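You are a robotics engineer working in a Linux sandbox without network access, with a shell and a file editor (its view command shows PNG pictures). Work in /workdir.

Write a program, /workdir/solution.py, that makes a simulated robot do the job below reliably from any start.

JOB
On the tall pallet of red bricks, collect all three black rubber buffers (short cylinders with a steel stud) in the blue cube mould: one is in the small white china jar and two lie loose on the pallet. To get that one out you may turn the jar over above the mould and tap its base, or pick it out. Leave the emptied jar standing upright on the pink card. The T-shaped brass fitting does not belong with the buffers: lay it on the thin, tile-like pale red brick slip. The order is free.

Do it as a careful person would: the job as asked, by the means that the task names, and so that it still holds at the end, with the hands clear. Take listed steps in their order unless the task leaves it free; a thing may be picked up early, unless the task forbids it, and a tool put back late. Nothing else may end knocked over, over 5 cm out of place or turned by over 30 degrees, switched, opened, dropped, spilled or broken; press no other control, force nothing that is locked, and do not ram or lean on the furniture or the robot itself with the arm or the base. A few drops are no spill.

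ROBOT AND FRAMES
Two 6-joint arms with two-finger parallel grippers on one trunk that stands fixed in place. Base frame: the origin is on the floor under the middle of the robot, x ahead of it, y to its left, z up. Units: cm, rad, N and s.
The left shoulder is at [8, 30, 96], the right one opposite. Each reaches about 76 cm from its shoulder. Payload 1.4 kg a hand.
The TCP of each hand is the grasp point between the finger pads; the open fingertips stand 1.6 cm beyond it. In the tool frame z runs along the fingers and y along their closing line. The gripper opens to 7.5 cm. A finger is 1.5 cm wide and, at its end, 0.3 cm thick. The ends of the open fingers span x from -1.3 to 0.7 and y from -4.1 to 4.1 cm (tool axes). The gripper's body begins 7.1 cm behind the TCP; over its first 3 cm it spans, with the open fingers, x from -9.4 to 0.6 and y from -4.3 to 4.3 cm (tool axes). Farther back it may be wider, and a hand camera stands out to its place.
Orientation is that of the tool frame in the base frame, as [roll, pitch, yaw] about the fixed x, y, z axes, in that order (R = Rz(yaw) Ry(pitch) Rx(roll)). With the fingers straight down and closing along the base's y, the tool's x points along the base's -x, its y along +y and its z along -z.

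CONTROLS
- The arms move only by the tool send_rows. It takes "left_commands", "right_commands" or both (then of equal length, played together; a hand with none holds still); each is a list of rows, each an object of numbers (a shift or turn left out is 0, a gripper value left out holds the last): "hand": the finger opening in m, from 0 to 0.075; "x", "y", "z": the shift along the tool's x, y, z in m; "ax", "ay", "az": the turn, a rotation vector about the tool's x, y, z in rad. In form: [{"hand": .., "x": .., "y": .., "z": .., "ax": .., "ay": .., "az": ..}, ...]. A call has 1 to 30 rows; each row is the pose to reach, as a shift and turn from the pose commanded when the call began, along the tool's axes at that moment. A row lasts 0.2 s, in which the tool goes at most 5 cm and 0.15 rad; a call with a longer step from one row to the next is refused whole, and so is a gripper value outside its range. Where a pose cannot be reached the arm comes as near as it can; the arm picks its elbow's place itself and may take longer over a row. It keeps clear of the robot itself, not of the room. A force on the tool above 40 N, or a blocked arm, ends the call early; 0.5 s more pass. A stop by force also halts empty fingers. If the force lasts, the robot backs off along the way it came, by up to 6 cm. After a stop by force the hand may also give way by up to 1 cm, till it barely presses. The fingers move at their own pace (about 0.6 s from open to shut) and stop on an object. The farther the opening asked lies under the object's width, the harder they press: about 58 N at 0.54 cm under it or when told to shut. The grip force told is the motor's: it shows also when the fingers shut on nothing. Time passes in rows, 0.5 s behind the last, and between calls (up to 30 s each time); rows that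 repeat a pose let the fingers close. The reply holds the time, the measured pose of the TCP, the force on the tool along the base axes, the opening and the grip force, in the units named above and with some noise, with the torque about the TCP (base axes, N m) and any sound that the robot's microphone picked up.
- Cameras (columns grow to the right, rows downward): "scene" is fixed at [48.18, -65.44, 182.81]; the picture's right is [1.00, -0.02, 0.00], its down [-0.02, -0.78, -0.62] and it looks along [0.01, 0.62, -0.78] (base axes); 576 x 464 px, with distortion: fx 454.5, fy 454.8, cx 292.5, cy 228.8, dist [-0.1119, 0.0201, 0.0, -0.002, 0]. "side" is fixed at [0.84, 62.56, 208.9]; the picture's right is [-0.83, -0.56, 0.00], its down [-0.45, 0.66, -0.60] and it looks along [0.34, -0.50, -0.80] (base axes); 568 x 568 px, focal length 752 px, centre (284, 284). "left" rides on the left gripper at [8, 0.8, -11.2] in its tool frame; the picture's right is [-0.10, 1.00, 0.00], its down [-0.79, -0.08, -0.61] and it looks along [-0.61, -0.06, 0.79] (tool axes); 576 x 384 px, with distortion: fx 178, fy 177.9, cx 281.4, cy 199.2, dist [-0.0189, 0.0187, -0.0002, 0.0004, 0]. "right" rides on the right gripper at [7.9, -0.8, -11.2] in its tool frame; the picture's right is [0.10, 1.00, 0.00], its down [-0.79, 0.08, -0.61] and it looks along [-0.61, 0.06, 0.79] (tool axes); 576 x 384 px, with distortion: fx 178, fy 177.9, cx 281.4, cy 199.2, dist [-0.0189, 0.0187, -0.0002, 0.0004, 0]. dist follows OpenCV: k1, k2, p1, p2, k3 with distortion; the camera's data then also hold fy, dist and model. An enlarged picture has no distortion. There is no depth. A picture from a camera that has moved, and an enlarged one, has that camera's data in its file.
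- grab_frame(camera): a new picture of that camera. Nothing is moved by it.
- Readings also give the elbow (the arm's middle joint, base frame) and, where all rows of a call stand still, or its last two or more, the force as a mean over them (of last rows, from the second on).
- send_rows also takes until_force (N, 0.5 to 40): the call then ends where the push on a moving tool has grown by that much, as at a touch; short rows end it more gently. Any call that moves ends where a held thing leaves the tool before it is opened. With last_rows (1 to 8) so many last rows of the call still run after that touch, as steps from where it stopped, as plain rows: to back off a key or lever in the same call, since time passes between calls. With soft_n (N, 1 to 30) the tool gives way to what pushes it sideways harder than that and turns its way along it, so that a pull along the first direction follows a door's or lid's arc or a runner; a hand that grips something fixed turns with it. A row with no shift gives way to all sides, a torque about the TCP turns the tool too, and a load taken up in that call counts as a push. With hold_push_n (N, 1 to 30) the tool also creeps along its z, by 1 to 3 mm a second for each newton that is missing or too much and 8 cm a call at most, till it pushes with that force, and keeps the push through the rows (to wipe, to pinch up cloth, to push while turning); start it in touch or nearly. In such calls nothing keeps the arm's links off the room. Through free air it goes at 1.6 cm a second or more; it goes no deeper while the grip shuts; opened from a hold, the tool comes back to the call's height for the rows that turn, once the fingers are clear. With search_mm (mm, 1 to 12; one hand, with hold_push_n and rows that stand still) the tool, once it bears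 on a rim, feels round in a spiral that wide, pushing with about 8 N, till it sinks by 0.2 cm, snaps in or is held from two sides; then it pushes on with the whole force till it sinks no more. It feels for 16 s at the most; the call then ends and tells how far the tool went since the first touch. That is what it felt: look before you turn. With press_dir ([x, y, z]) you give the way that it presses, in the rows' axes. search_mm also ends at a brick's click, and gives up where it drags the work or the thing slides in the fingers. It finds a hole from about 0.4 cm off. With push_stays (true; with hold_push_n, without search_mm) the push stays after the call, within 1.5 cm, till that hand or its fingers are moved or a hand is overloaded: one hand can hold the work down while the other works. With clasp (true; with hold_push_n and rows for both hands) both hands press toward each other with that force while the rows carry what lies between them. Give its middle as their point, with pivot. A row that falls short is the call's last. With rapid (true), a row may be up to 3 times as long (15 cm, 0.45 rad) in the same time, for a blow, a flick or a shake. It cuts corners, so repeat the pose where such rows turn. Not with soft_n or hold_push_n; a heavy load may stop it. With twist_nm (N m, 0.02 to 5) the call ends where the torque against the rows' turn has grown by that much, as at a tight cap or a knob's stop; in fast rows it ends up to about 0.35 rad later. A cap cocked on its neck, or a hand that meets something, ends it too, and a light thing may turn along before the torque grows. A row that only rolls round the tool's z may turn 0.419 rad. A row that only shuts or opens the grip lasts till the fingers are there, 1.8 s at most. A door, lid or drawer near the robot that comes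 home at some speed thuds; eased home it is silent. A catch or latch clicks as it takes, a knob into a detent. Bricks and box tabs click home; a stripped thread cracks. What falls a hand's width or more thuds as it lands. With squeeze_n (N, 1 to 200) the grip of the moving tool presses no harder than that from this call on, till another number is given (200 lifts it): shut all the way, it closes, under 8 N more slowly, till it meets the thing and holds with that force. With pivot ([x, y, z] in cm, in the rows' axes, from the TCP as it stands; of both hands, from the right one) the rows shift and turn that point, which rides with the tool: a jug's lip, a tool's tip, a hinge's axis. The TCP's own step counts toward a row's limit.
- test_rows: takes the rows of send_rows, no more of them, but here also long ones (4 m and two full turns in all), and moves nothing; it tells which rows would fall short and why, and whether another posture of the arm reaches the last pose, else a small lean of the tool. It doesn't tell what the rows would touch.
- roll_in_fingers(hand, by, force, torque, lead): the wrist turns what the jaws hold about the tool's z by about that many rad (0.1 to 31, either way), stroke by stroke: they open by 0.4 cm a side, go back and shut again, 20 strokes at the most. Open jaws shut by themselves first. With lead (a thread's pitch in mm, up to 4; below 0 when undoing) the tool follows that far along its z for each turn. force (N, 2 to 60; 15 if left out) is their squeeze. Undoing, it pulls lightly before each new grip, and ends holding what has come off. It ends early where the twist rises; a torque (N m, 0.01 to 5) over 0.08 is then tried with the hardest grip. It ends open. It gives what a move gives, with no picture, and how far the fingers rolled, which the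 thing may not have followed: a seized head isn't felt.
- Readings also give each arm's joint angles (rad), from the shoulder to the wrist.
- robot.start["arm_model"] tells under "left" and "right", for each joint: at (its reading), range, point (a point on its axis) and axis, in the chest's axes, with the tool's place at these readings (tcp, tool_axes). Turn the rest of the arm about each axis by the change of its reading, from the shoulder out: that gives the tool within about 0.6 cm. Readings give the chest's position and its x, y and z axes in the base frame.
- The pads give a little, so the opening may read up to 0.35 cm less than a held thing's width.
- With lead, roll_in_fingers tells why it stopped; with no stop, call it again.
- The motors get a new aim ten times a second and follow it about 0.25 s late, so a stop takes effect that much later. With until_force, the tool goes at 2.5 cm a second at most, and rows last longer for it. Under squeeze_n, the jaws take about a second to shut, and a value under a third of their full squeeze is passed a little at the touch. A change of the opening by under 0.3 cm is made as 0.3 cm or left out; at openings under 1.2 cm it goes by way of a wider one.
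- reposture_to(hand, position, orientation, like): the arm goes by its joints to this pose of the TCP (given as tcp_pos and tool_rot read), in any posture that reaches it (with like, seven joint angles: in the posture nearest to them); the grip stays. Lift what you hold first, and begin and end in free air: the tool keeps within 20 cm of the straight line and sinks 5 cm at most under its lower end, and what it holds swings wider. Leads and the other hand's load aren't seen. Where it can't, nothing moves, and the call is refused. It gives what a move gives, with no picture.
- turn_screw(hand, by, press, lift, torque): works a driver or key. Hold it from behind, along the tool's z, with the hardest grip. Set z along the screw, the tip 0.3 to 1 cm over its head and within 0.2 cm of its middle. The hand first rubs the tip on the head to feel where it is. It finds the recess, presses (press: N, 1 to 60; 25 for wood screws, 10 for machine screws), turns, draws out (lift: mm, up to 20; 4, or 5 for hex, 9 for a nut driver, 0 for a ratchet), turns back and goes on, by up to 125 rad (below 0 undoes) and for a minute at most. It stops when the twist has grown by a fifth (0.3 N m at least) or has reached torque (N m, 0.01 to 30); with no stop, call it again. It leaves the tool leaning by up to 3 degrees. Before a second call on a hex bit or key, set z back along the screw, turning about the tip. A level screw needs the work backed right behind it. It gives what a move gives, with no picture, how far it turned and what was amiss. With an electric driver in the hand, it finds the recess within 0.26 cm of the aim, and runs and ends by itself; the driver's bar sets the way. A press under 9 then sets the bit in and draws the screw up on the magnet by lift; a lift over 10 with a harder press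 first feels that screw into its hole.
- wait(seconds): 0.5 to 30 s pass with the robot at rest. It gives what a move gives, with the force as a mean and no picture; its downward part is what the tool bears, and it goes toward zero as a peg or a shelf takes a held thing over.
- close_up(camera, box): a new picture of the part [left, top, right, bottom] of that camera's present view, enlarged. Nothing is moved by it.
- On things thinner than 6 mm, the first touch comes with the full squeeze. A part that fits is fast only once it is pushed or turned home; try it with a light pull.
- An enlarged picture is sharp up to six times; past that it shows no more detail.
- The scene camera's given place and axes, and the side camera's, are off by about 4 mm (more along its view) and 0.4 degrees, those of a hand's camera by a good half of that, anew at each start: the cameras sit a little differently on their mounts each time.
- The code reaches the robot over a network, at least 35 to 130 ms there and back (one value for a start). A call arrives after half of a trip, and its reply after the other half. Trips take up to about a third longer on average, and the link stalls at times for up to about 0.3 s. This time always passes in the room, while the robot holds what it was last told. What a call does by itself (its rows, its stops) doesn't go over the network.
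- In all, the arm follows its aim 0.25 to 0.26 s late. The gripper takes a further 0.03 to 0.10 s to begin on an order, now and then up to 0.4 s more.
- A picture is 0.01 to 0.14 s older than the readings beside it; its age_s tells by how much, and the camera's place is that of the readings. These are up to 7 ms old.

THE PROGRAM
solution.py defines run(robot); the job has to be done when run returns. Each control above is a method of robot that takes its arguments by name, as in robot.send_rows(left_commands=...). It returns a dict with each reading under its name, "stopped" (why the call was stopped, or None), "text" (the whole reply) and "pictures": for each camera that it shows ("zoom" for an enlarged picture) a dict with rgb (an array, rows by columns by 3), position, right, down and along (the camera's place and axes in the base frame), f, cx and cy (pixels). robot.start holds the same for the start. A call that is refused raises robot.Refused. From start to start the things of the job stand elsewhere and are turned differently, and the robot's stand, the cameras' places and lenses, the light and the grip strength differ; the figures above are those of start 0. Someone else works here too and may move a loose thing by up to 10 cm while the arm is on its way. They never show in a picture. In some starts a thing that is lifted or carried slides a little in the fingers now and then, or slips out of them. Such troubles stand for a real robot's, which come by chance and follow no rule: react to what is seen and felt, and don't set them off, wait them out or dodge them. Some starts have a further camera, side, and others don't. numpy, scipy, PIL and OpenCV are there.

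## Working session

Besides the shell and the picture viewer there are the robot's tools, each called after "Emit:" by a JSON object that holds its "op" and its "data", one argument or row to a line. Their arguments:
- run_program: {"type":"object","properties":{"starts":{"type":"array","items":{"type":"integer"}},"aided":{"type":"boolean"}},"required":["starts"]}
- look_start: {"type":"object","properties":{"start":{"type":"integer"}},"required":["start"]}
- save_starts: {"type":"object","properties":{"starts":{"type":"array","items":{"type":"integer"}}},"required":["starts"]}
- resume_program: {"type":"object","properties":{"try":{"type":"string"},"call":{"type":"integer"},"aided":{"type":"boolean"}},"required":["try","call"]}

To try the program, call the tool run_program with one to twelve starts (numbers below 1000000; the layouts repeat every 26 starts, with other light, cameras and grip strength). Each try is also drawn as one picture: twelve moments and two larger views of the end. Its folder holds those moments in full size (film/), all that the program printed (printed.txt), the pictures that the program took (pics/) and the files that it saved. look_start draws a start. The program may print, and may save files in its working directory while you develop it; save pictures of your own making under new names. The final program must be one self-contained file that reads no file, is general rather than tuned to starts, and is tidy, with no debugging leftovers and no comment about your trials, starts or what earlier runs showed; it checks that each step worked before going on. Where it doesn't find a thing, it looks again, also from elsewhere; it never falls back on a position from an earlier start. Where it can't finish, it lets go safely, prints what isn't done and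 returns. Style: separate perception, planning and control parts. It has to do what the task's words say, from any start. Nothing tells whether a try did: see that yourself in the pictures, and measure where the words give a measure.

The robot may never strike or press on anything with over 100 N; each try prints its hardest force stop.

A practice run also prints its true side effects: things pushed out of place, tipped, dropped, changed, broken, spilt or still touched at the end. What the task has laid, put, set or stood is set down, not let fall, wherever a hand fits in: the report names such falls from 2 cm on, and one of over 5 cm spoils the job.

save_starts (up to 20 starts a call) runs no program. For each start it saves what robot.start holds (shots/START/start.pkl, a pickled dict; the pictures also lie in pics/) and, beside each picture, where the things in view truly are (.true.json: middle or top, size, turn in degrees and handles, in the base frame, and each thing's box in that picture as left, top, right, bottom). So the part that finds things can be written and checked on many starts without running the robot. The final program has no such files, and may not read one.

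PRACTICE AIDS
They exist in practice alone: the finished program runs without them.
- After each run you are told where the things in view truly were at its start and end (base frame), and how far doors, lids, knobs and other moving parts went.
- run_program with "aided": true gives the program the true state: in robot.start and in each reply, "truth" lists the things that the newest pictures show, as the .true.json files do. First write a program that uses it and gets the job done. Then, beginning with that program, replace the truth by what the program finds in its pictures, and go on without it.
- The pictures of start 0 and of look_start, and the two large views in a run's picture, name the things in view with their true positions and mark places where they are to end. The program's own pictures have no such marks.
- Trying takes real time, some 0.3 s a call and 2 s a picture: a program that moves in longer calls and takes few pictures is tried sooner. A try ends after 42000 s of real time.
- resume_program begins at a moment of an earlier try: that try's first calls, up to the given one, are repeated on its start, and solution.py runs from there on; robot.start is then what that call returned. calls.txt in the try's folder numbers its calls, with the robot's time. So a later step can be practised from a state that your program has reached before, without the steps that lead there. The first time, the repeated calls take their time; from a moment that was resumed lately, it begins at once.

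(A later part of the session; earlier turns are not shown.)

View /workdir/v/a.png

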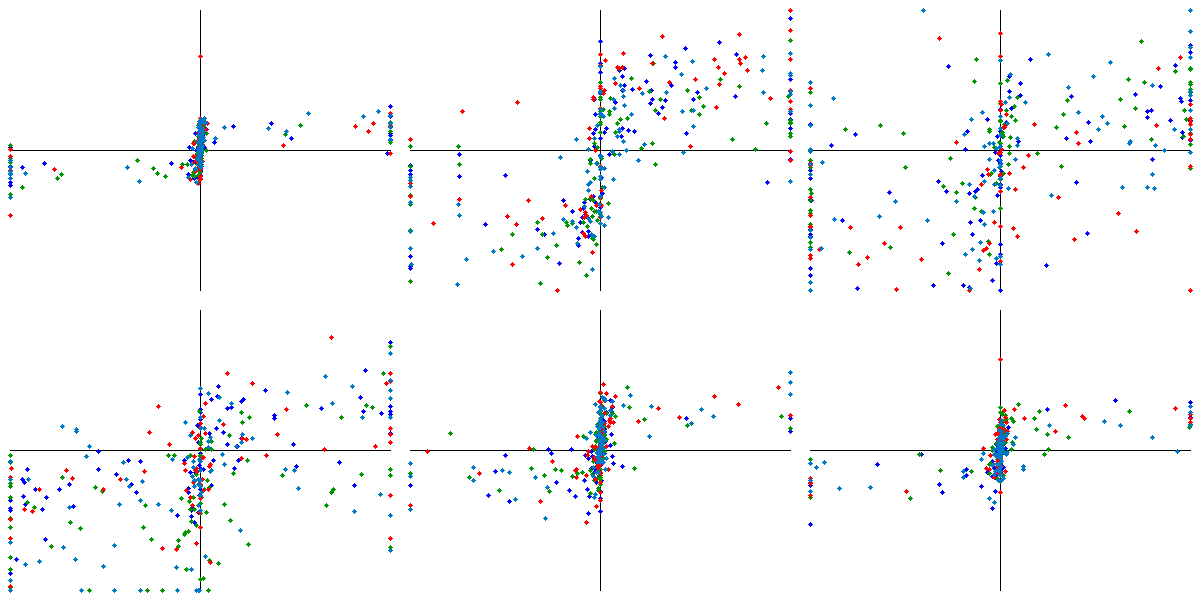

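```bash
cd /workdir && ls && wc -l src/*.py dev/*.py && cat src/10_geometry.py src/20_models.py
```

```text
dev
mk.sh
pics
runs
shots
solution.py
src
start0
v
  142 src/10_geometry.py
  175 src/20_models.py
  249 src/30_perception.py
  222 src/35_world.py
   71 src/40_kinematics.py
  244 src/50_planning.py
  117 src/60_control.py
  209 src/70_job.py
   53 dev/base.py
   16 dev/d1.py
   51 dev/debug.py
   25 dev/e1.py
   33 dev/e2.py
    9 dev/ed.py
   24 dev/f1.py
   82 dev/kin.py
   44 dev/lib.py
   14 dev/mont.py
   26 dev/p1.py
   14 dev/p2.py
   12 dev/summ.py
   16 dev/t1.py
   43 dev/t2.py
   30 dev/t3.py
 1921 total
"""Collect three rubber buffers in the cube mould, stand the emptied jar on the
card and lay the brass tee on the brick slip.

Parts: geometry, models, perception, planning, control, and the job itself.
Lengths are in cm, angles in rad, poses are 4 x 4 matrices in the base frame.
"""
import copy
import itertools
from dataclasses import dataclass, field, replace
from functools import reduce

import cv2
import numpy as np
from scipy.spatial.transform import Rotation

# =============================================================================
# Geometry
# =============================================================================

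UP = np.array([0.0, 0.0, 1.0])
DEG = np.pi / 180


def unit(v):
    v = np.asarray(v, float)
    return v / np.maximum(np.linalg.norm(v, axis=-1, keepdims=True), 1e-9)


def turn(vector):
    return Rotation.from_rotvec(vector).as_matrix()


def turn_of(matrix):
    return Rotation.from_matrix(matrix).as_rotvec()


def pose(position, axes=np.eye(3)):
    position = np.asarray(position, float)
    T = np.zeros(np.broadcast_shapes(position.shape[:-1], axes.shape[:-2]) + (4, 4))
    T[..., :3, :3], T[..., :3, 3], T[..., 3, 3] = axes, position, 1.0
    return T


def flat_pose(x, y, z, yaw=0.0):
    return pose([x, y, z], about(2, yaw))


def inverse(T):
    back = np.swapaxes(T[..., :3, :3], -1, -2)
    return pose(-(back @ T[..., :3, 3:])[..., 0], back)


def apply(T, points):
    """Points (n x 3) moved by one pose, or by each of many."""
    return points @ np.swapaxes(T[..., :3, :3], -1, -2) + T[..., None, :3, 3]


def shifted(T, shift):
    return pose(T[..., :3, 3] + shift, T[..., :3, :3])


def nudged(T, change):
    """The pose shifted by change[:3] and turned about its origin by change[3:]."""
    return pose(T[:3, 3] + change[:3], turn(change[3:]) @ T[:3, :3])


def difference(T, origin):
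    """The change by which nudged() turns the origin pose into T."""
    return np.r_[T[:3, 3] - origin[:3, 3], turn_of(T[:3, :3] @ origin[:3, :3].T)]


def yaw_of(T):
    return np.arctan2(T[..., 1, 0], T[..., 0, 0])


def about(axis, angles):
    """Turns about the x (0), y (1) or z (2) axis."""
    angles = np.asarray(angles, float)
    i, j = (axis + 1) % 3, (axis + 2) % 3
    R = np.zeros(angles.shape + (3, 3))
    R[..., axis, axis] = 1
    R[..., i, i] = R[..., j, j] = np.cos(angles)
    R[..., j, i] = np.sin(angles)
    R[..., i, j] = -R[..., j, i]
    return R


def rotate(R, vectors):
    return (R @ np.asarray(vectors, float)[..., None])[..., 0]


def search(cost, low, high, count=120, rounds=12, near=None):
    """The cheapest point found in a box, and its cost, by differential evolution."""
    rng = np.random.default_rng(0)
    low, high = np.asarray(low, float), np.asarray(high, float)
    trials = rng.uniform(low, high, (6 * count, len(low)))
    if near is not None:
        trials = near + (trials - near) * np.linspace(0, 0.6, len(trials))[:, None]
    best, costs = trials[:0], np.zeros(0)
    for _ in range(rounds):
        trials, costs = np.r_[best, trials], np.r_[costs, cost(trials)]
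        order = np.argsort(costs)[:count // 5]
        best, costs = trials[order], costs[order]
        a, b, c = rng.integers(len(best), size=(3, count))
        trials = np.clip(best[np.minimum(a, b)] + rng.uniform(0.3, 0.9, (count, 1)) * (best[b] - best[c])
                         + rng.normal(0, 0.01, (count, len(low))) * (high - low), low, high)
    return best[0], costs[0]


def lathe(profile, count=32):
    """Points of a solid of revolution about z from its (radius, height) pairs."""
    a = np.linspace(0, 2 * np.pi, count, endpoint=False)
    return np.concatenate([np.c_[r * np.cos(a), r * np.sin(a), np.full(count, z)]
                           for r, z in profile])


def slab(half_x, half_y, heights, corner=0.0):
    """Points of an upright box with rounded corners."""
    ring = []
    for k, (sx, sy) in enumerate([(1, 1), (-1, 1), (-1, -1), (1, -1)]):
        for a in (k + np.linspace(0, 1, 4 if corner else 1)) * np.pi / 2:
            ring.append([sx * (half_x - corner) + corner * np.cos(a),
                         sy * (half_y - corner) + corner * np.sin(a)])
    return np.array([[x, y, z] for z in heights for x, y in ring])


def _depth(*excess):
    outside = np.sqrt(sum(np.maximum(e, 0) ** 2 for e in excess))
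    return np.where(outside > 0, outside, reduce(np.maximum, excess))


def box_distance(p, half_x, half_y, low, high):
    """Signed distance of points from an upright box about the z axis."""
    return _depth(np.abs(p[..., 0]) - half_x, np.abs(p[..., 1]) - half_y,
                  np.maximum(low - p[..., 2], p[..., 2] - high))


def cylinder_distance(p, radius, low, high):
    return _depth(np.hypot(p[..., 0], p[..., 1]) - radius,
                  np.maximum(low - p[..., 2], p[..., 2] - high))


# =============================================================================
# Models of the things and of the hand
# =============================================================================

PALLET_TOP = 94.5
BOARD_WIDTH = 15.5          # of the pallet's free board in front of the bricks
BRICK_HEIGHT = 11.2
BRICK_TOP = PALLET_TOP + BRICK_HEIGHT

BUFFER_RADIUS, BUFFER_BODY, BUFFER_HEIGHT, STUD_RADIUS = 1.95, 2.9, 4.8, 0.39
MOULD_HALF, MOULD_INNER, MOULD_FLOOR, MOULD_HEIGHT = 5.8, 5.0, 0.8, 10.8
JAR_HEIGHT, JAR_FLOOR, JAR_MOUTH, JAR_RIM, JAR_BELLY = 6.5, 0.8, 3.4, 3.9, 4.45
TEE_RADIUS, TEE_REACH = 1.05, 2.35
CARD_HALF, CARD_HEIGHT = (6.35, 3.8), 0.2
SLIP_HALF, SLIP_HEIGHT = (10.0, 5.6), 1.8
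THICK_HALF, THICK_HEIGHT = (11.9, 5.6), 5.8


@dataclass
class Part:
    """A convex piece whose outline shows in pictures."""
    points: np.ndarray
    cue: str                # picture cue that is higher inside the outline than outside
    hidden_by: tuple = ()   # other parts that swallow this one's outline
    weight: float = 1.0     # how surely its outline shows


@dataclass(eq=False)
class Shape:
    """A kind of thing. Its origin is the middle of its foot."""
    name: str
    level: float            # height of the surface that it stands on
    height: float
    radius: float
    parts: list
    distance: callable      # signed distance of points in its own frame
    symmetry: float = 0.0   # turn about z after which it looks the same; 0 if round
    skin: np.ndarray = None  # points of its surface, if it is ever carried


@dataclass(eq=False)
class Thing:
    shape: Shape
    pose: np.ndarray
    seen: float = 0.0       # share of its outline that lay in the last pictures
    support: float = 0.0    # share of that which was found there
    spread: float = 1.0     # how far off its place may be

    @property
    def place(self):
        return self.pose[:3, 3]

    @property
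    def middle(self):
        return self.place + self.pose[:3, 2] * self.shape.height / 2

    @property
    def hull(self):
        return apply(self.pose, np.concatenate([part.points for part in self.shape.parts]))

    def distance(self, points):
        T = self.pose.astype(points.dtype)
        return self.shape.distance((points - T[:3, 3]) @ T[:3, :3])


def _buffer_distance(p):
    return np.minimum(cylinder_distance(p, BUFFER_RADIUS, 0, BUFFER_BODY),
                      cylinder_distance(p, STUD_RADIUS, 0, BUFFER_HEIGHT))


def _mould_distance(p):
    return np.maximum(box_distance(p, MOULD_HALF, MOULD_HALF, 0, MOULD_HEIGHT),
                      -box_distance(p, MOULD_INNER, MOULD_INNER, -99, 99))


def _jar_distance(p):
    outer = np.interp(p[..., 2], [0, 3.2, 5.8], [3.0, JAR_BELLY, JAR_RIM])
    return np.maximum(cylinder_distance(p, outer, 0, JAR_HEIGHT),
                      JAR_MOUTH - np.hypot(p[..., 0], p[..., 1]))


def _tee_distance(p):
    p = p - UP * TEE_RADIUS
    return np.minimum(cylinder_distance(p[..., [1, 2, 0]], TEE_RADIUS, -TEE_REACH, TEE_REACH),
                      cylinder_distance(p[..., [0, 2, 1]], TEE_RADIUS, 0, TEE_REACH))


def _tee_parts():
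    """The run lies along x and the branch along y; each ends in a wider socket."""
    def tube(order, radius, start, end):
        return lathe([(radius, start), (radius, end)], 16)[:, order] + UP * TEE_RADIUS
    along_x, along_y = [2, 0, 1], [0, 2, 1]
    tubes = [tube(along_x, 0.87, -1.3, 1.3), tube(along_y, 0.87, 0, 1.3),
             tube(along_x, TEE_RADIUS, 1.3, TEE_REACH), tube(along_x, TEE_RADIUS, -TEE_REACH, -1.3),
             tube(along_y, TEE_RADIUS, 1.3, TEE_REACH)]
    return [Part(t, 'brass', tuple(j for j in range(5) if j != i)) for i, t in enumerate(tubes)]


def _block(name, level, half, height, cue):
    return Shape(name, level, height, float(np.hypot(*half)), [Part(slab(*half, [height]), cue)],
                 lambda p: box_distance(p, *half, 0, height), np.pi)


BUFFER = Shape('buffer', PALLET_TOP, BUFFER_HEIGHT, BUFFER_RADIUS, [
    Part(lathe([(1.94, BUFFER_BODY - 0.13), (1.94, BUFFER_BODY)]), 'light'),
    Part(lathe([(1.94, 0.16), (1.94, BUFFER_BODY - 0.13)]), 'dark', (0,))], _buffer_distance,
    skin=lathe([(1.0, 0), (BUFFER_RADIUS, 0), (BUFFER_RADIUS, 1.5), (BUFFER_RADIUS, BUFFER_BODY)], 14))
MOULD = Shape('mould', PALLET_TOP, MOULD_HEIGHT, 8.0, [
    Part(np.r_[slab(MOULD_HALF, MOULD_HALF, [0.4, 10.55], 0.9),
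               slab(5.5, 5.5, [0.1, MOULD_HEIGHT], 0.7)], 'blue'),
    Part(slab(MOULD_INNER, MOULD_INNER, [MOULD_HEIGHT], 0.4), 'dark', weight=0.2)], _mould_distance, np.pi / 2)
JAR = Shape('jar', PALLET_TOP, JAR_HEIGHT, JAR_BELLY, [
    Part(lathe([(2.9, 0), (3.9, 1.7), (4.3, 2.5), (JAR_BELLY, 3.3), (4.35, 4.1),
                (JAR_RIM, 6.25), (3.7, JAR_HEIGHT)]), 'light'),
    Part(lathe([(JAR_MOUTH, 6.4)]), 'dark', weight=0.4)], _jar_distance,
    skin=lathe([(2.9, 0), (JAR_BELLY, 3.0), (JAR_RIM, JAR_HEIGHT)], 20))
TEE = Shape('tee', PALLET_TOP, 2 * TEE_RADIUS, 2.6, _tee_parts(), _tee_distance, 2 * np.pi,
            np.concatenate([part.points[::2] for part in _tee_parts()[2:]]))
CARD = _block('card', PALLET_TOP, CARD_HALF, CARD_HEIGHT, 'pink')
SLIP = _block('slip', BRICK_TOP, SLIP_HALF, SLIP_HEIGHT, 'pale')
THICK_BRICK = _block('thick brick', BRICK_TOP, THICK_HALF, THICK_HEIGHT, 'pale')
# The stack's origin is its front left corner; it reaches back along x and to the right.
STACK = Shape('stack', PALLET_TOP, BRICK_HEIGHT, 200.0, [],
              lambda p: box_distance(p - [50, -50, 0], 50, 50, 0, BRICK_HEIGHT))
PALLET = Shape('pallet', PALLET_TOP, 0.0, 200.0, [], lambda p: p[..., 2])
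FLAT = (PALLET, CARD, SLIP)     # surfaces that things are set down on


def holds(vessel, thing):
    """Whether the thing is inside the mould or the jar."""
    x, y, _ = apply(inverse(vessel.pose), thing.middle[None])[0]
    if vessel.shape is MOULD:
        return max(abs(x), abs(y)) < MOULD_INNER
    return vessel.shape is JAR and np.hypot(x, y) < JAR_MOUTH


# A finger in the tool frame, as cross-sections: z, its -x edge, its thickness.
FINGER_EDGE = 0.65
FINGER_SECTIONS = np.array([[1.6, -0.6, 0.3], [0.0, -1.9, 0.6], [-1.4, -3.0, 1.0],
                            [-2.85, -4.2, 1.45], [-4.05, -5.8, 1.8], [-5.0, -7.9, 2.1],
                            [-5.5, -9.4, 2.25], [-7.0, -9.4, 2.25]])
PAD_AHEAD = 0.55            # how far ahead of the TCP the tips of tilted fingers grip
HAND_AXIS = -4.4            # tool x of the wrist's roll axis


def hand_blocks(opening):
    """Convex pieces of the hand (tool frame) that can hide things from its camera."""
    finger = np.array([[x, y, z] for z, edge, thick in FINGER_SECTIONS
                       for x in (FINGER_EDGE + 0.1, edge) for y in (-0.15, thick + 0.15)])
    finger[:, 1] += opening / 2
    finger[:, 2] += 0.15
    body = np.r_[slab(5.2, 4.8, [-8.8, -6.8]), lathe([(3.0, -14.0)], 12)] + [HAND_AXIS, 0, 0]
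    return [finger, finger * [1, -1, 1], body]


def finger_points(opening):
    """Points on the edges and faces of both fingers (tool frame)."""
    heights = np.r_[np.arange(1.6, -6.0, -0.6), -7.0]
    edges, thicks = (np.interp(-heights, -FINGER_SECTIONS[:, 0], FINGER_SECTIONS[:, k]) for k in (1, 2))
    finger = np.array([[x, opening / 2 + y, z] for z, edge, thick in zip(heights, edges, thicks)
                       for x, y in ((FINGER_EDGE, thick), (edge, thick), (FINGER_EDGE, 0), (edge, 0),
                                    ((FINGER_EDGE + edge) / 2, thick))])
    return np.r_[finger, finger * [1, -1, 1]]


# Balls (x, y, z, radius) that fill the hand's rail, motors, camera stalk and camera.
HAND_BALLS = np.array(
    [[x, y, -7.9, 0.95] for x in np.linspace(-8.6, -0.2, 7) for y in np.linspace(-3.5, 3.5, 6)
     if abs(x - HAND_AXIS) > 4 or abs(y) > 3]
    + [[HAND_AXIS, 0, z, 3.0] for z in (-11.0, -13.5, -16.0, -18.5)] + [[-9.0, 0, -16.6, 3.2]]
    + [[x, 0, -12.1, 1.0] for x in np.arange(-1, 7.5, 1.2)]
    + [[8.7, y, -12.1, 1.6] for y in (-0.8, 0.8)])
LINK_RADIUS = 3.8
```

```bash
cd /workdir && cat src/30_perception.py src/35_world.py
```

```text
# =============================================================================
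# Perception
# =============================================================================

def white_balance(rgb):
    """Channel gains that make the picture's light, nearly grey pixels grey."""
    pixels = rgb.reshape(-1, 3).astype(float)
    high, low = pixels.max(1), pixels.min(1)
    grey = pixels[(high < 248) & (high > np.percentile(high, 40)) & (high - low < 0.22 * high)]
    if len(grey) < 500:
        return np.ones(3)
    return 1 / np.median(grey / grey.mean(1, keepdims=True), 0)


def ramp(value, low, high):
    return np.clip((value - low) / (high - low), 0, 1)


class View:
    """A picture with its camera as read, and its colour cues."""

    def __init__(self, picture, gains, masks=()):
        self.camera = pose(picture['position'],
                           Rotation.from_matrix(np.c_[picture['right'], picture['down'],
                                                      picture['along']]).as_matrix())
        self.focal = np.array([picture['f'], picture.get('fy', picture['f'])])
        self.centre = np.array([picture['cx'], picture['cy']]) - 0.5
        self.lens = np.asarray(picture.get('dist', np.zeros(5)), float)
        self.rgb = picture['rgb']
        self.size = np.array(self.rgb.shape[1::-1])
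        smooth = cv2.GaussianBlur(self.rgb.astype(np.float32), (0, 0), 0.7)
        red, green, blue = np.moveaxis(np.log(smooth * gains + 6).astype(np.float32), 2, 0)
        self.redness, self.yellowness, self.light = red - green, green - blue, blue
        self.cues = {}
        self.screen = np.full(self.rgb.shape[:2], np.inf, np.float32)
        self.screen = self.screened(masks)

    def screened(self, bodies, camera=None):
        """For each pixel, the depth from which on the robot or one more convex body hides things."""
        screen = self.screen.copy()
        for points in bodies:
            pixels, depth = self.project(points, camera)
            if (depth > 0.5).sum() > 2:
                outline = cv2.convexHull(np.clip(pixels[depth > 0.5], -9e3, 9e3).astype(np.int32))
                layer = cv2.fillConvexPoly(np.full_like(screen, np.inf), outline, float(depth.mean()))
                screen = np.minimum(screen, layer)
        return screen

    def behind(self, body):
        """This view with one more body in the way."""
        view = copy.copy(self)
        view.screen = self.screened([body])
        return view

    def cue(self, name):
        if name not in self.cues:
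            r, y = self.redness, self.yellowness
            self.cues[name] = {
                'light': lambda: self.light,
                'dark': lambda: -self.light,
                'grey': lambda: ramp(-np.hypot(r + 0.03, y + 0.03), -0.2, -0.1),
                'blue': lambda: ramp(-r - y, 0.2, 0.9),
                'pink': lambda: ramp(r - 1.3 * y, 0.1, 0.5) * ramp(r, 0.0, 0.15) * ramp(-y, -0.15, 0),
                'brass': lambda: ramp(y - r, 0.08, 0.38) * ramp(r, -0.05, 0.08),
                'pale': lambda: (ramp(-(r + y), -0.72, -0.44) * ramp(r - y, 0.0, 0.06)
                                 * ramp(r, 0.08, 0.16) * ramp(y, -0.04, 0.04)),
                'brick': lambda: ramp(r, 0.15, 0.22) * ramp(y, 0.0, 0.08) * ramp(r - y, -0.3, -0.2),
            }[name]()
        return self.cues[name]

    def project(self, points, camera=None):
        """Pixels and depths of points; the camera stands as read unless given."""
        camera = self.camera if camera is None else camera
        p = (points - camera[:3, 3]) @ camera[:3, :3]
        depth = p[..., 2]
        x, y = p[..., 0] / np.maximum(depth, 0.3), p[..., 1] / np.maximum(depth, 0.3)
        k1, k2, p1, p2, _ = self.lens
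        r2 = np.minimum(x * x + y * y, 5.0)
        scale = 1 + r2 * (k1 + r2 * k2)
        bent = np.stack([x * scale + 2 * p1 * x * y + p2 * (r2 + 2 * x * x),
                         y * scale + 2 * p2 * x * y + p1 * (r2 + 2 * y * y)], -1)
        return bent * self.focal + self.centre, depth

    def shows(self, pixels, depth, screen=None):
        """Which points lie in the picture and are not hidden."""
        inside = (depth > 1) & np.all((pixels >= 2) & (pixels <= self.size - 3), -1)
        index = np.clip(pixels, 0, self.size - 1).astype(int)
        return inside & (depth < (self.screen if screen is None else screen)[index[..., 1], index[..., 0]])

    def sample(self, name, pixels):
        flat = np.ascontiguousarray(pixels.reshape(-1, pixels.shape[-2], 2), np.float32)
        values = cv2.remap(self.cue(name), flat, None, cv2.INTER_LINEAR,
                           borderMode=cv2.BORDER_REPLICATE)
        return values.reshape(pixels.shape[:-1])


def outline_samples(view, camera, thing, count=56):
    """Per part: outline points in the thing's frame, their pixels' outward normals, the part."""
    local = inverse(thing.pose) @ camera
    hulls = []
    for part in thing.shape.parts:
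        p = (part.points - local[:3, 3]) @ local[:3, :3]
        if p[:, 2].min() < 1.0:
            return []
        flat = (1000 * p[:, :2] / p[:, 2:]).astype(np.float32)
        order = cv2.convexHull(flat, returnPoints=False)[:, 0]
        hulls.append((flat[order], part.points[order], p[order, 2]))
    samples = []
    for part, (flat, corners, depth) in zip(thing.shape.parts, hulls):
        edges = np.roll(flat, -1, 0) - flat
        lengths = np.linalg.norm(edges, axis=1)
        ends = np.cumsum(lengths)
        along = (np.arange(count) + 0.5) / count * ends[-1]
        i = np.searchsorted(ends, along)
        j = (i + 1) % len(flat)
        share = 1 - (ends[i] - along) / lengths[i]
        spots = flat[i] + edges[i] * share[:, None]
        share = share / depth[j] / (share / depth[j] + (1 - share) / depth[i])
        points = corners[i] + (corners[j] - corners[i]) * share[:, None]
        normals = unit(edges[i][:, ::-1] * [1, -1])
        keep = np.ones(count, bool)
        for other in part.hidden_by:
            rim = hulls[other][0]
            outward = unit((np.roll(rim, -1, 0) - rim)[:, ::-1] * [1, -1])
            keep &= np.einsum('nmk,mk->nm', spots[:, None] - rim, outward).max(1) > 60 / depth.mean()
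        samples.append((points[keep], normals[keep], part))
    return samples


def unobstructed(points, eye, obstacles):
    """Which points are seen from the eye past the obstacles."""
    steps = np.arange(0.6, min(40, np.linalg.norm(eye - points[0]) - 3), 0.5)
    rays = points[:, None] + unit(eye - points)[:, None] * steps[:, None]
    clear = np.ones(len(points), bool)
    for obstacle in obstacles:
        if obstacle.shape not in FLAT and (obstacle.distance(rays[::4, ::5]) < 2.0).any():
            clear &= obstacle.distance(rays).min(1) > 0.05
    return clear


def find_edges(view, cue, pixels, normals, reach):
    """Offsets along the normals, within reach (px), of the best falling edges; their strengths."""
    taps = np.linspace(-1, 1, 25)
    offsets = reach[:, None] * taps
    gap = np.maximum(1.5, reach / 12)[:, None]
    across = normals[:, None, ::-1] * [1, -1]

    def profile(at):
        spots = pixels[:, None] + normals[:, None] * at[..., None]
        return sum(view.sample(cue, spots + across * k) for k in (-1.2, 0, 1.2)) / 3

    fall = profile(offsets - gap) - profile(offsets + gap)
    peak = (fall[:, 1:-1] >= fall[:, :-2]) & (fall[:, 1:-1] >= fall[:, 2:])
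    merit = np.where(peak, np.sqrt(np.maximum(fall[:, 1:-1], 0)), 0) * np.exp(-0.7 * taps[1:-1] ** 2)
    rows, best = np.arange(len(pixels)), merit.argmax(1) + 1
    a, b, c = fall[rows, best - 1], fall[rows, best], fall[rows, best + 1]
    fine = np.clip(0.5 * (a - c) / np.minimum(a - 2 * b + c, -1e-6), -0.5, 0.5)
    return offsets[rows, best] + fine * reach / 12, np.where(merit.max(1) > 0, b, 0)


@dataclass
class Sight:
    """Pictures taken by one camera from one place.

    mount is the pose, as read, of what carries the camera; the true one is
    nudged(mount, error).
    """
    views: list
    mount: np.ndarray
    error: np.ndarray = field(default_factory=lambda: np.zeros(6))

    def camera(self, view, error=None):
        return nudged(self.mount, self.error if error is None else error) @ inverse(self.mount) @ view.camera


MIN_CONTRAST, MIN_SEEN, MIN_SUPPORT = 0.16, 0.35, 0.66
COARSE_TO_FINE = (2.0, 1.4, 1.0, 0.7, 0.5, 0.35, 0.25, 0.25)


def fit_outlines(sight, things, spreads, camera_spread=np.zeros(6), reaches=COARSE_TO_FINE,
                 obstacles=()):
    """Move the things and the camera till the things' outlines lie on edges of the pictures.

    Each spread holds six standard deviations about the present pose, 0 for fixed.
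    Updates the things and the sight's error.
    """
    scale = np.concatenate([camera_spread] + list(spreads)).reshape(-1, 6)
    free = np.argwhere(scale > 0)
    state = np.zeros_like(scale)
    first_error, first_poses = sight.error.copy(), [thing.pose for thing in things]

    def pixels_of(view, k, points, at):
        camera = sight.camera(view, first_error + at[0] * scale[0])
        return view.project(apply(nudged(first_poses[k], at[k + 1] * scale[k + 1]), points), camera)

    for reach in reaches:
        slopes, gaps, widths, weights = [], [], [], []
        found, seen, total = np.zeros((3, len(things)))
        for view, (k, thing) in itertools.product(sight.views, enumerate(things)):
            camera = sight.camera(view)
            samples = outline_samples(view, camera, thing)
            if not samples:
                continue
            points, normals = (np.concatenate([s[i] for s in samples]) for i in (0, 1))
            cues = np.array([part.cue for rim, _, part in samples for _ in rim])
            worth = np.array([part.weight for rim, _, part in samples for _ in rim])
            pixels, depth = pixels_of(view, k, points, state)
            shown = view.shows(pixels, depth)
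            if shown.any():
                others = [o for o in obstacles if o is not thing]
                shown &= unobstructed(apply(thing.pose, points), camera[:3, 3], others)
            total[k] = worth.sum()
            if shown.sum() < 4:
                continue
            points, normals, cues, worth, pixels = (a[shown] for a in (points, normals, cues, worth, pixels))
            px_per_cm = view.focal[0] / depth[shown]
            window = np.maximum(2.5, min(reach, 0.6 * thing.shape.radius) * px_per_cm)
            offset, strength = np.zeros((2, len(points)))
            for cue in set(cues):
                m = cues == cue
                offset[m], strength[m] = find_edges(view, cue, pixels[m], normals[m], window[m])
            good = (strength > MIN_CONTRAST) & view.shows(pixels + normals * offset[:, None], depth[shown])
            noise = np.hypot(0.5, 0.04 * px_per_cm)
            if worth.sum() >= 0.8 * seen[k]:
                seen[k], found[k] = worth.sum(), worth[good & (np.abs(offset) < 2.5 * noise)].sum()
            slope = np.zeros((len(points), len(free)))
            for column, (row, axis) in enumerate(free):
                if row in (0, k + 1):
                    at = state.copy()
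                    at[row, axis] += 1e-3
                    slope[:, column] = ((pixels_of(view, k, points, at)[0] - pixels) * normals).sum(1) * 1e3
            slopes.append((slope / noise[:, None])[good])
            gaps.append((offset / noise)[good])
            widths.append(np.maximum(1.5, 0.25 * window / noise)[good])
            weights.append(0.3 * ramp(strength, 0, 2.5 * MIN_CONTRAST)[good])
        if slopes and len(free):
            slope, gap, width, weight = map(np.concatenate, (slopes, gaps, widths, weights))
            now, step = state[tuple(free.T)], np.zeros(len(free))
            for widen in (2, 1, 1, 1):
                w = weight / (1 + ((gap - slope @ step) / (widen * width)) ** 2) ** 2 * (1.5 / width)
                step = np.linalg.solve(slope.T @ (slope * w[:, None]) + np.eye(len(free)),
                                       slope.T @ (w * gap) - now)
            state[tuple(free.T)] = now + step
        sight.error = first_error + state[0] * scale[0]
        for k, thing in enumerate(things):
            thing.pose = nudged(first_poses[k], state[k + 1] * scale[k + 1])
            thing.seen, thing.support = seen[k] / max(total[k], 1), found[k] / max(seen[k], 1)


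def _buffer_hint(ring):
    plate = ring('light', 1.2, BUFFER_BODY)
    return (ring('grey', 1.2, BUFFER_BODY) * ramp(plate - ring('light', 0.4, 1.2, 2.0), 0.1, 1.2)
            * ramp(plate - ring('light', 2.8, BUFFER_BODY), -0.2, 0.8))


def _jar_hint(ring):
    rim = ring('light', 3.65, 6.3)
    return (ring('grey', 3.65, 6.3) * ring('grey', 3.0, 4.5) * ramp(rim - ring('light', 5.6, 5.0), 0, 1.2)
            * ramp(rim - ring('light', 1.9, 4.0), -0.5, 0.7))


def _pale_hint(ring):
    return ring('pale', 4.5, SLIP_HEIGHT) * ring('pale', 2, SLIP_HEIGHT) * (0.3 + ring('pale', 8.5, SLIP_HEIGHT))


# How much a place looks like a shape, from mean cues on level rings about it.
HINTS = {
    'buffer': _buffer_hint,
    'jar': _jar_hint,
    'slip': _pale_hint,
    'mould': lambda ring: ring('blue', 5.3, 0.7) * ring('blue', 5.3, 10.3) * (1 - 0.5 * ring('blue', 9.5, 5.4)),
    'tee': lambda ring: ring('brass', 0.6, 1.0) * (0.5 + ring('brass', 1.7, 1.0)) * (1 - ring('brass', 4.5, 1.0)),
    'card': lambda ring: ring('pink', 3.0, 0.2) * (0.4 + ring('pink', 5.5, 0.2)) * (1 - ring('pink', 9.5, 0.2)),
}


def hints(view, camera, shape, places, screen=None):
    toward = unit((camera[:3, 3] - places) * [1, 1, 0])

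    def ring(cue, radius, height, nearer=0.0):
        pixels, depth = view.project((places + toward * nearer)[:, None] + lathe([(radius, height)], 10), camera)
        shown = view.shows(pixels, depth, screen)
        return np.average(view.sample(cue, pixels), 1, shown + 1e-3)

    return HINTS[shape.name](ring) * view.shows(*view.project(places + UP * shape.height / 2, camera))


def on_level(spread, shape):
    """Spreads for fit_outlines of a thing that stands on its surface."""
    return np.array([spread, spread, 0, 0, 0, spread * 0.3 / shape.radius if shape.symmetry else 0])


def best_fit(sight, guesses, obstacles):
    """The thing that fits the pictures best, trying each guess at all its turns; or None."""
    trials = [Thing(guess.shape, guess.pose @ flat_pose(0, 0, 0, yaw)) for guess in guesses
              for yaw in np.arange(0, max(guess.shape.symmetry, 0.1) - 0.01, 30 * DEG)]
    for reaches in ((3.5, 2.5, 1.5, 1.0, 0.7), (0.7, 0.5, 0.35, 0.25, 0.25)):
        for thing in trials:
            fit_outlines(sight, [thing], [on_level(3.0, thing.shape)], reaches=reaches, obstacles=obstacles)
        trials = sorted((t for t in trials if t.seen > MIN_SEEN), key=lambda t: -t.support)[:3]
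    return trials[0] if trials else None


def find(sight, shape, centre, radius, obstacles):
    """Things of a shape that stand at the level of a centre, near it; the best supported first."""
    view = sight.views[0]
    camera = sight.camera(view)
    steps = np.arange(-radius, radius, min(1.0, shape.radius / 3.6))
    grid = np.stack(np.meshgrid(steps, steps, [0.0]), -1).reshape(-1, 3)
    places = grid[np.linalg.norm(grid, axis=1) < radius] + centre
    bulky = [o for o in obstacles if o.shape not in FLAT]
    for obstacle in bulky:
        places = places[obstacle.distance(places + UP * shape.height / 2) > min(1.0, shape.height / 2 - 0.1)]
    if not len(places):
        return []
    screen = view.screened([o.hull for o in bulky if o.shape.parts and o.distance(centre) > 5], camera)
    merit, found = hints(view, camera, shape, places, screen), []
    for _ in range(4):
        if merit.max() < 0.12:
            break
        place = places[merit.argmax()]
        merit[np.linalg.norm(places - place, axis=1) < 1.2 * shape.radius] = 0
        guesses = [Thing(shape, pose(place))]
        if shape is SLIP:       # the thick brick has the same colour
            top, eye = place + UP * SLIP_HEIGHT, camera[:3, 3]
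            higher = top + (eye - top) * (THICK_HEIGHT - SLIP_HEIGHT) / max(eye[2] - top[2], 8)
            guesses.append(Thing(THICK_BRICK, pose(higher - UP * THICK_HEIGHT)))
        thing = best_fit(sight, guesses, obstacles)
        if thing and thing.support > MIN_SUPPORT:
            found.append(thing)
    return sorted(found, key=lambda t: -t.support)


def align(sight, things, spread):
    """Correct the sight's error roughly, so that the things' colours show where they should."""
    view = sight.views[0]
    camera, mount = sight.camera(view), nudged(sight.mount, sight.error)[:3, 3]

    def cost(changes):
        back = turn(-changes[:, 3:])
        merit = sum(hints(view, camera, t.shape, mount + rotate(back, t.place - mount - changes[:, :3]))
                    for t in things if t.shape.name in HINTS)
        return 0.03 * ((changes / spread) ** 2).sum(1) - merit

    change = search(cost, -2.2 * spread, 2.2 * spread, count=200, rounds=12)[0]
    sight.error = difference(nudged(nudged(sight.mount, sight.error), change), sight.mount)


def fit_stack(sights, mould, things):
    """The brick stack, from the columns over the pallet whose foot and top both look like brick."""
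    steps = np.arange(-70.0, 71.0)
    feet = np.stack(np.meshgrid(steps, steps, [0.0]), -1).reshape(-1, 3) + mould.place
    votes = np.zeros(len(feet))
    for sight in sights:
        view = sight.views[0]
        camera = sight.camera(view)
        screen = view.screened([t.hull for t in things if t.shape not in FLAT], camera)
        pixels, depth = view.project(feet[:, None] + UP * [[0.6], [BRICK_HEIGHT - 0.3]], camera)
        shown = view.shows(pixels, depth, screen)
        brick = view.sample('brick', pixels)
        votes += (brick * shown).min(1) - ((1 - brick) * shown).max(1)
    votes = np.tanh(votes).reshape(len(steps), -1).astype(np.float32)
    samples = np.stack(np.meshgrid(np.arange(-7.5, 20), np.arange(-45.5, 8, 1.5), [0.0]), -1).reshape(-1, 3)
    signs = np.where((samples[:, 0] > 0) & (samples[:, 1] < 0), 1, -1)

    def corners(choice):
        return pose(np.c_[choice[:, :2], 0 * choice[:, 0]], about(2, choice[:, 2]))

    def cost(choice):
        cells = (apply(corners(choice), samples)[..., :2] - steps[0]).astype(np.float32)
        return -(cv2.remap(votes, cells, None, cv2.INTER_LINEAR) * signs).mean(1)

    choice, _ = search(cost, [-20, -15, -60 * DEG], [35, 45, 60 * DEG], count=150, rounds=25)
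    return Thing(STACK, shifted(corners(choice[None])[0], mould.place))


class World:
    """What is known of the things on the pallet."""

    COUNTS = {MOULD: 1, JAR: 1, SLIP: 1, THICK_BRICK: 1, CARD: 1, TEE: 1, BUFFER: 3}
    WORK_AREA = np.array([52.0, 0.0, PALLET_TOP])

    def __init__(self):
        self.things = []
        self.pallet = Thing(PALLET, flat_pose(0, 0, PALLET_TOP))
        self.stack = None
        self.overviews = []

    @property
    def solids(self):
        return self.things + [s for s in (self.pallet, self.stack) if s]

    def all(self, shape):
        return [t for t in self.things if t.shape is shape]

    def one(self, shape):
        return next(iter(self.all(shape)), None)

    def lacking(self):
        return [shape for shape, count in self.COUNTS.items() if len(self.all(shape)) < count]

    def contents(self, vessel):
        return [t for t in self.things if t is not vessel and holds(vessel, t)]

    def vessel_of(self, thing):
        return next((v for v in self.things if v is not thing and holds(v, thing)), None)

    def forget(self, thing):
        for gone in [thing] + self.contents(thing):
            self.things.remove(gone)

    def observe(self, sight, spread):
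        """Fit the sight's error and the known things; seek those that are not where they were."""
        if spread[0] > 0.4 and self.things:
            align(sight, self.things, spread)
        poses, error = [t.pose for t in self.things], sight.error
        for again in (True, False):
            sight.error = error
            fit_outlines(sight, self.things, [on_level(t.spread, t.shape) for t in self.things], spread,
                         obstacles=self.solids)
            for thing, earlier in zip(self.things, poses):
                if thing.support < 0.5:
                    thing.pose = earlier
            moved = [t for t in self.things if again and t.seen > 0.5 and t.support < 0.7 and self.seek(sight, t)]
            if not moved:
                break
            poses = [t.pose for t in self.things]
        for thing in self.things:
            if thing.seen > 0.5 and thing.support > MIN_SUPPORT and spread.any():
                thing.spread = 0.15

    def seek(self, sight, thing):
        """Look for a thing around its last place; whether it was found elsewhere."""
        vessel, contents = self.vessel_of(thing), self.contents(thing)
        if thing.shape is THICK_BRICK or vessel and vessel.shape is MOULD:
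            return False
        others = [s for s in self.solids if s is not thing and s not in contents]
        for found in find(sight, thing.shape, thing.place, 2.0 if vessel else 13.0, others):
            if found.shape is thing.shape and found.support > thing.support + 0.12:
                for inmate in contents:
                    inmate.pose, inmate.spread = found.pose @ inverse(thing.pose) @ inmate.pose, 0.6
                thing.pose, thing.spread = found.pose, 0.6
                return True
        return False

    def discover(self, sight):
        """Add the lacking things that the sight shows."""
        for shape in (MOULD, JAR, SLIP, CARD, TEE, BUFFER):
            if not {shape, THICK_BRICK if shape is SLIP else shape} & set(self.lacking()):
                continue
            centre = self.one(MOULD).place if self.one(MOULD) else self.WORK_AREA
            for thing in find(sight, shape, np.r_[centre[:2], shape.level], 44.0, self.solids):
                twins = [t for t in self.things if t.shape.level == thing.shape.level
                         and np.linalg.norm(t.place - thing.place) < 0.7 * max(t.shape.radius, thing.shape.radius)]
                if thing.shape in self.lacking() and not twins:
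                    self.things.append(thing)

    def map_stack(self, sight):
        self.overviews.append(sight)
        if self.one(MOULD):
            self.stack = fit_stack(self.overviews, self.one(MOULD), self.things)


def held_pose(sight, shape, held):
    """A carried thing's pose in the tool frame as the hand's pictures show it, or None."""
    thing = Thing(shape, sight.mount @ held)
    spread = np.r_[[0.6] * 3, [8 * DEG] * 3]
    fit_outlines(Sight(sight.views, sight.mount), [thing], [spread], reaches=COARSE_TO_FINE[1:])
    return inverse(sight.mount) @ thing.pose if thing.seen > 0.25 and thing.support > 0.5 else None
```

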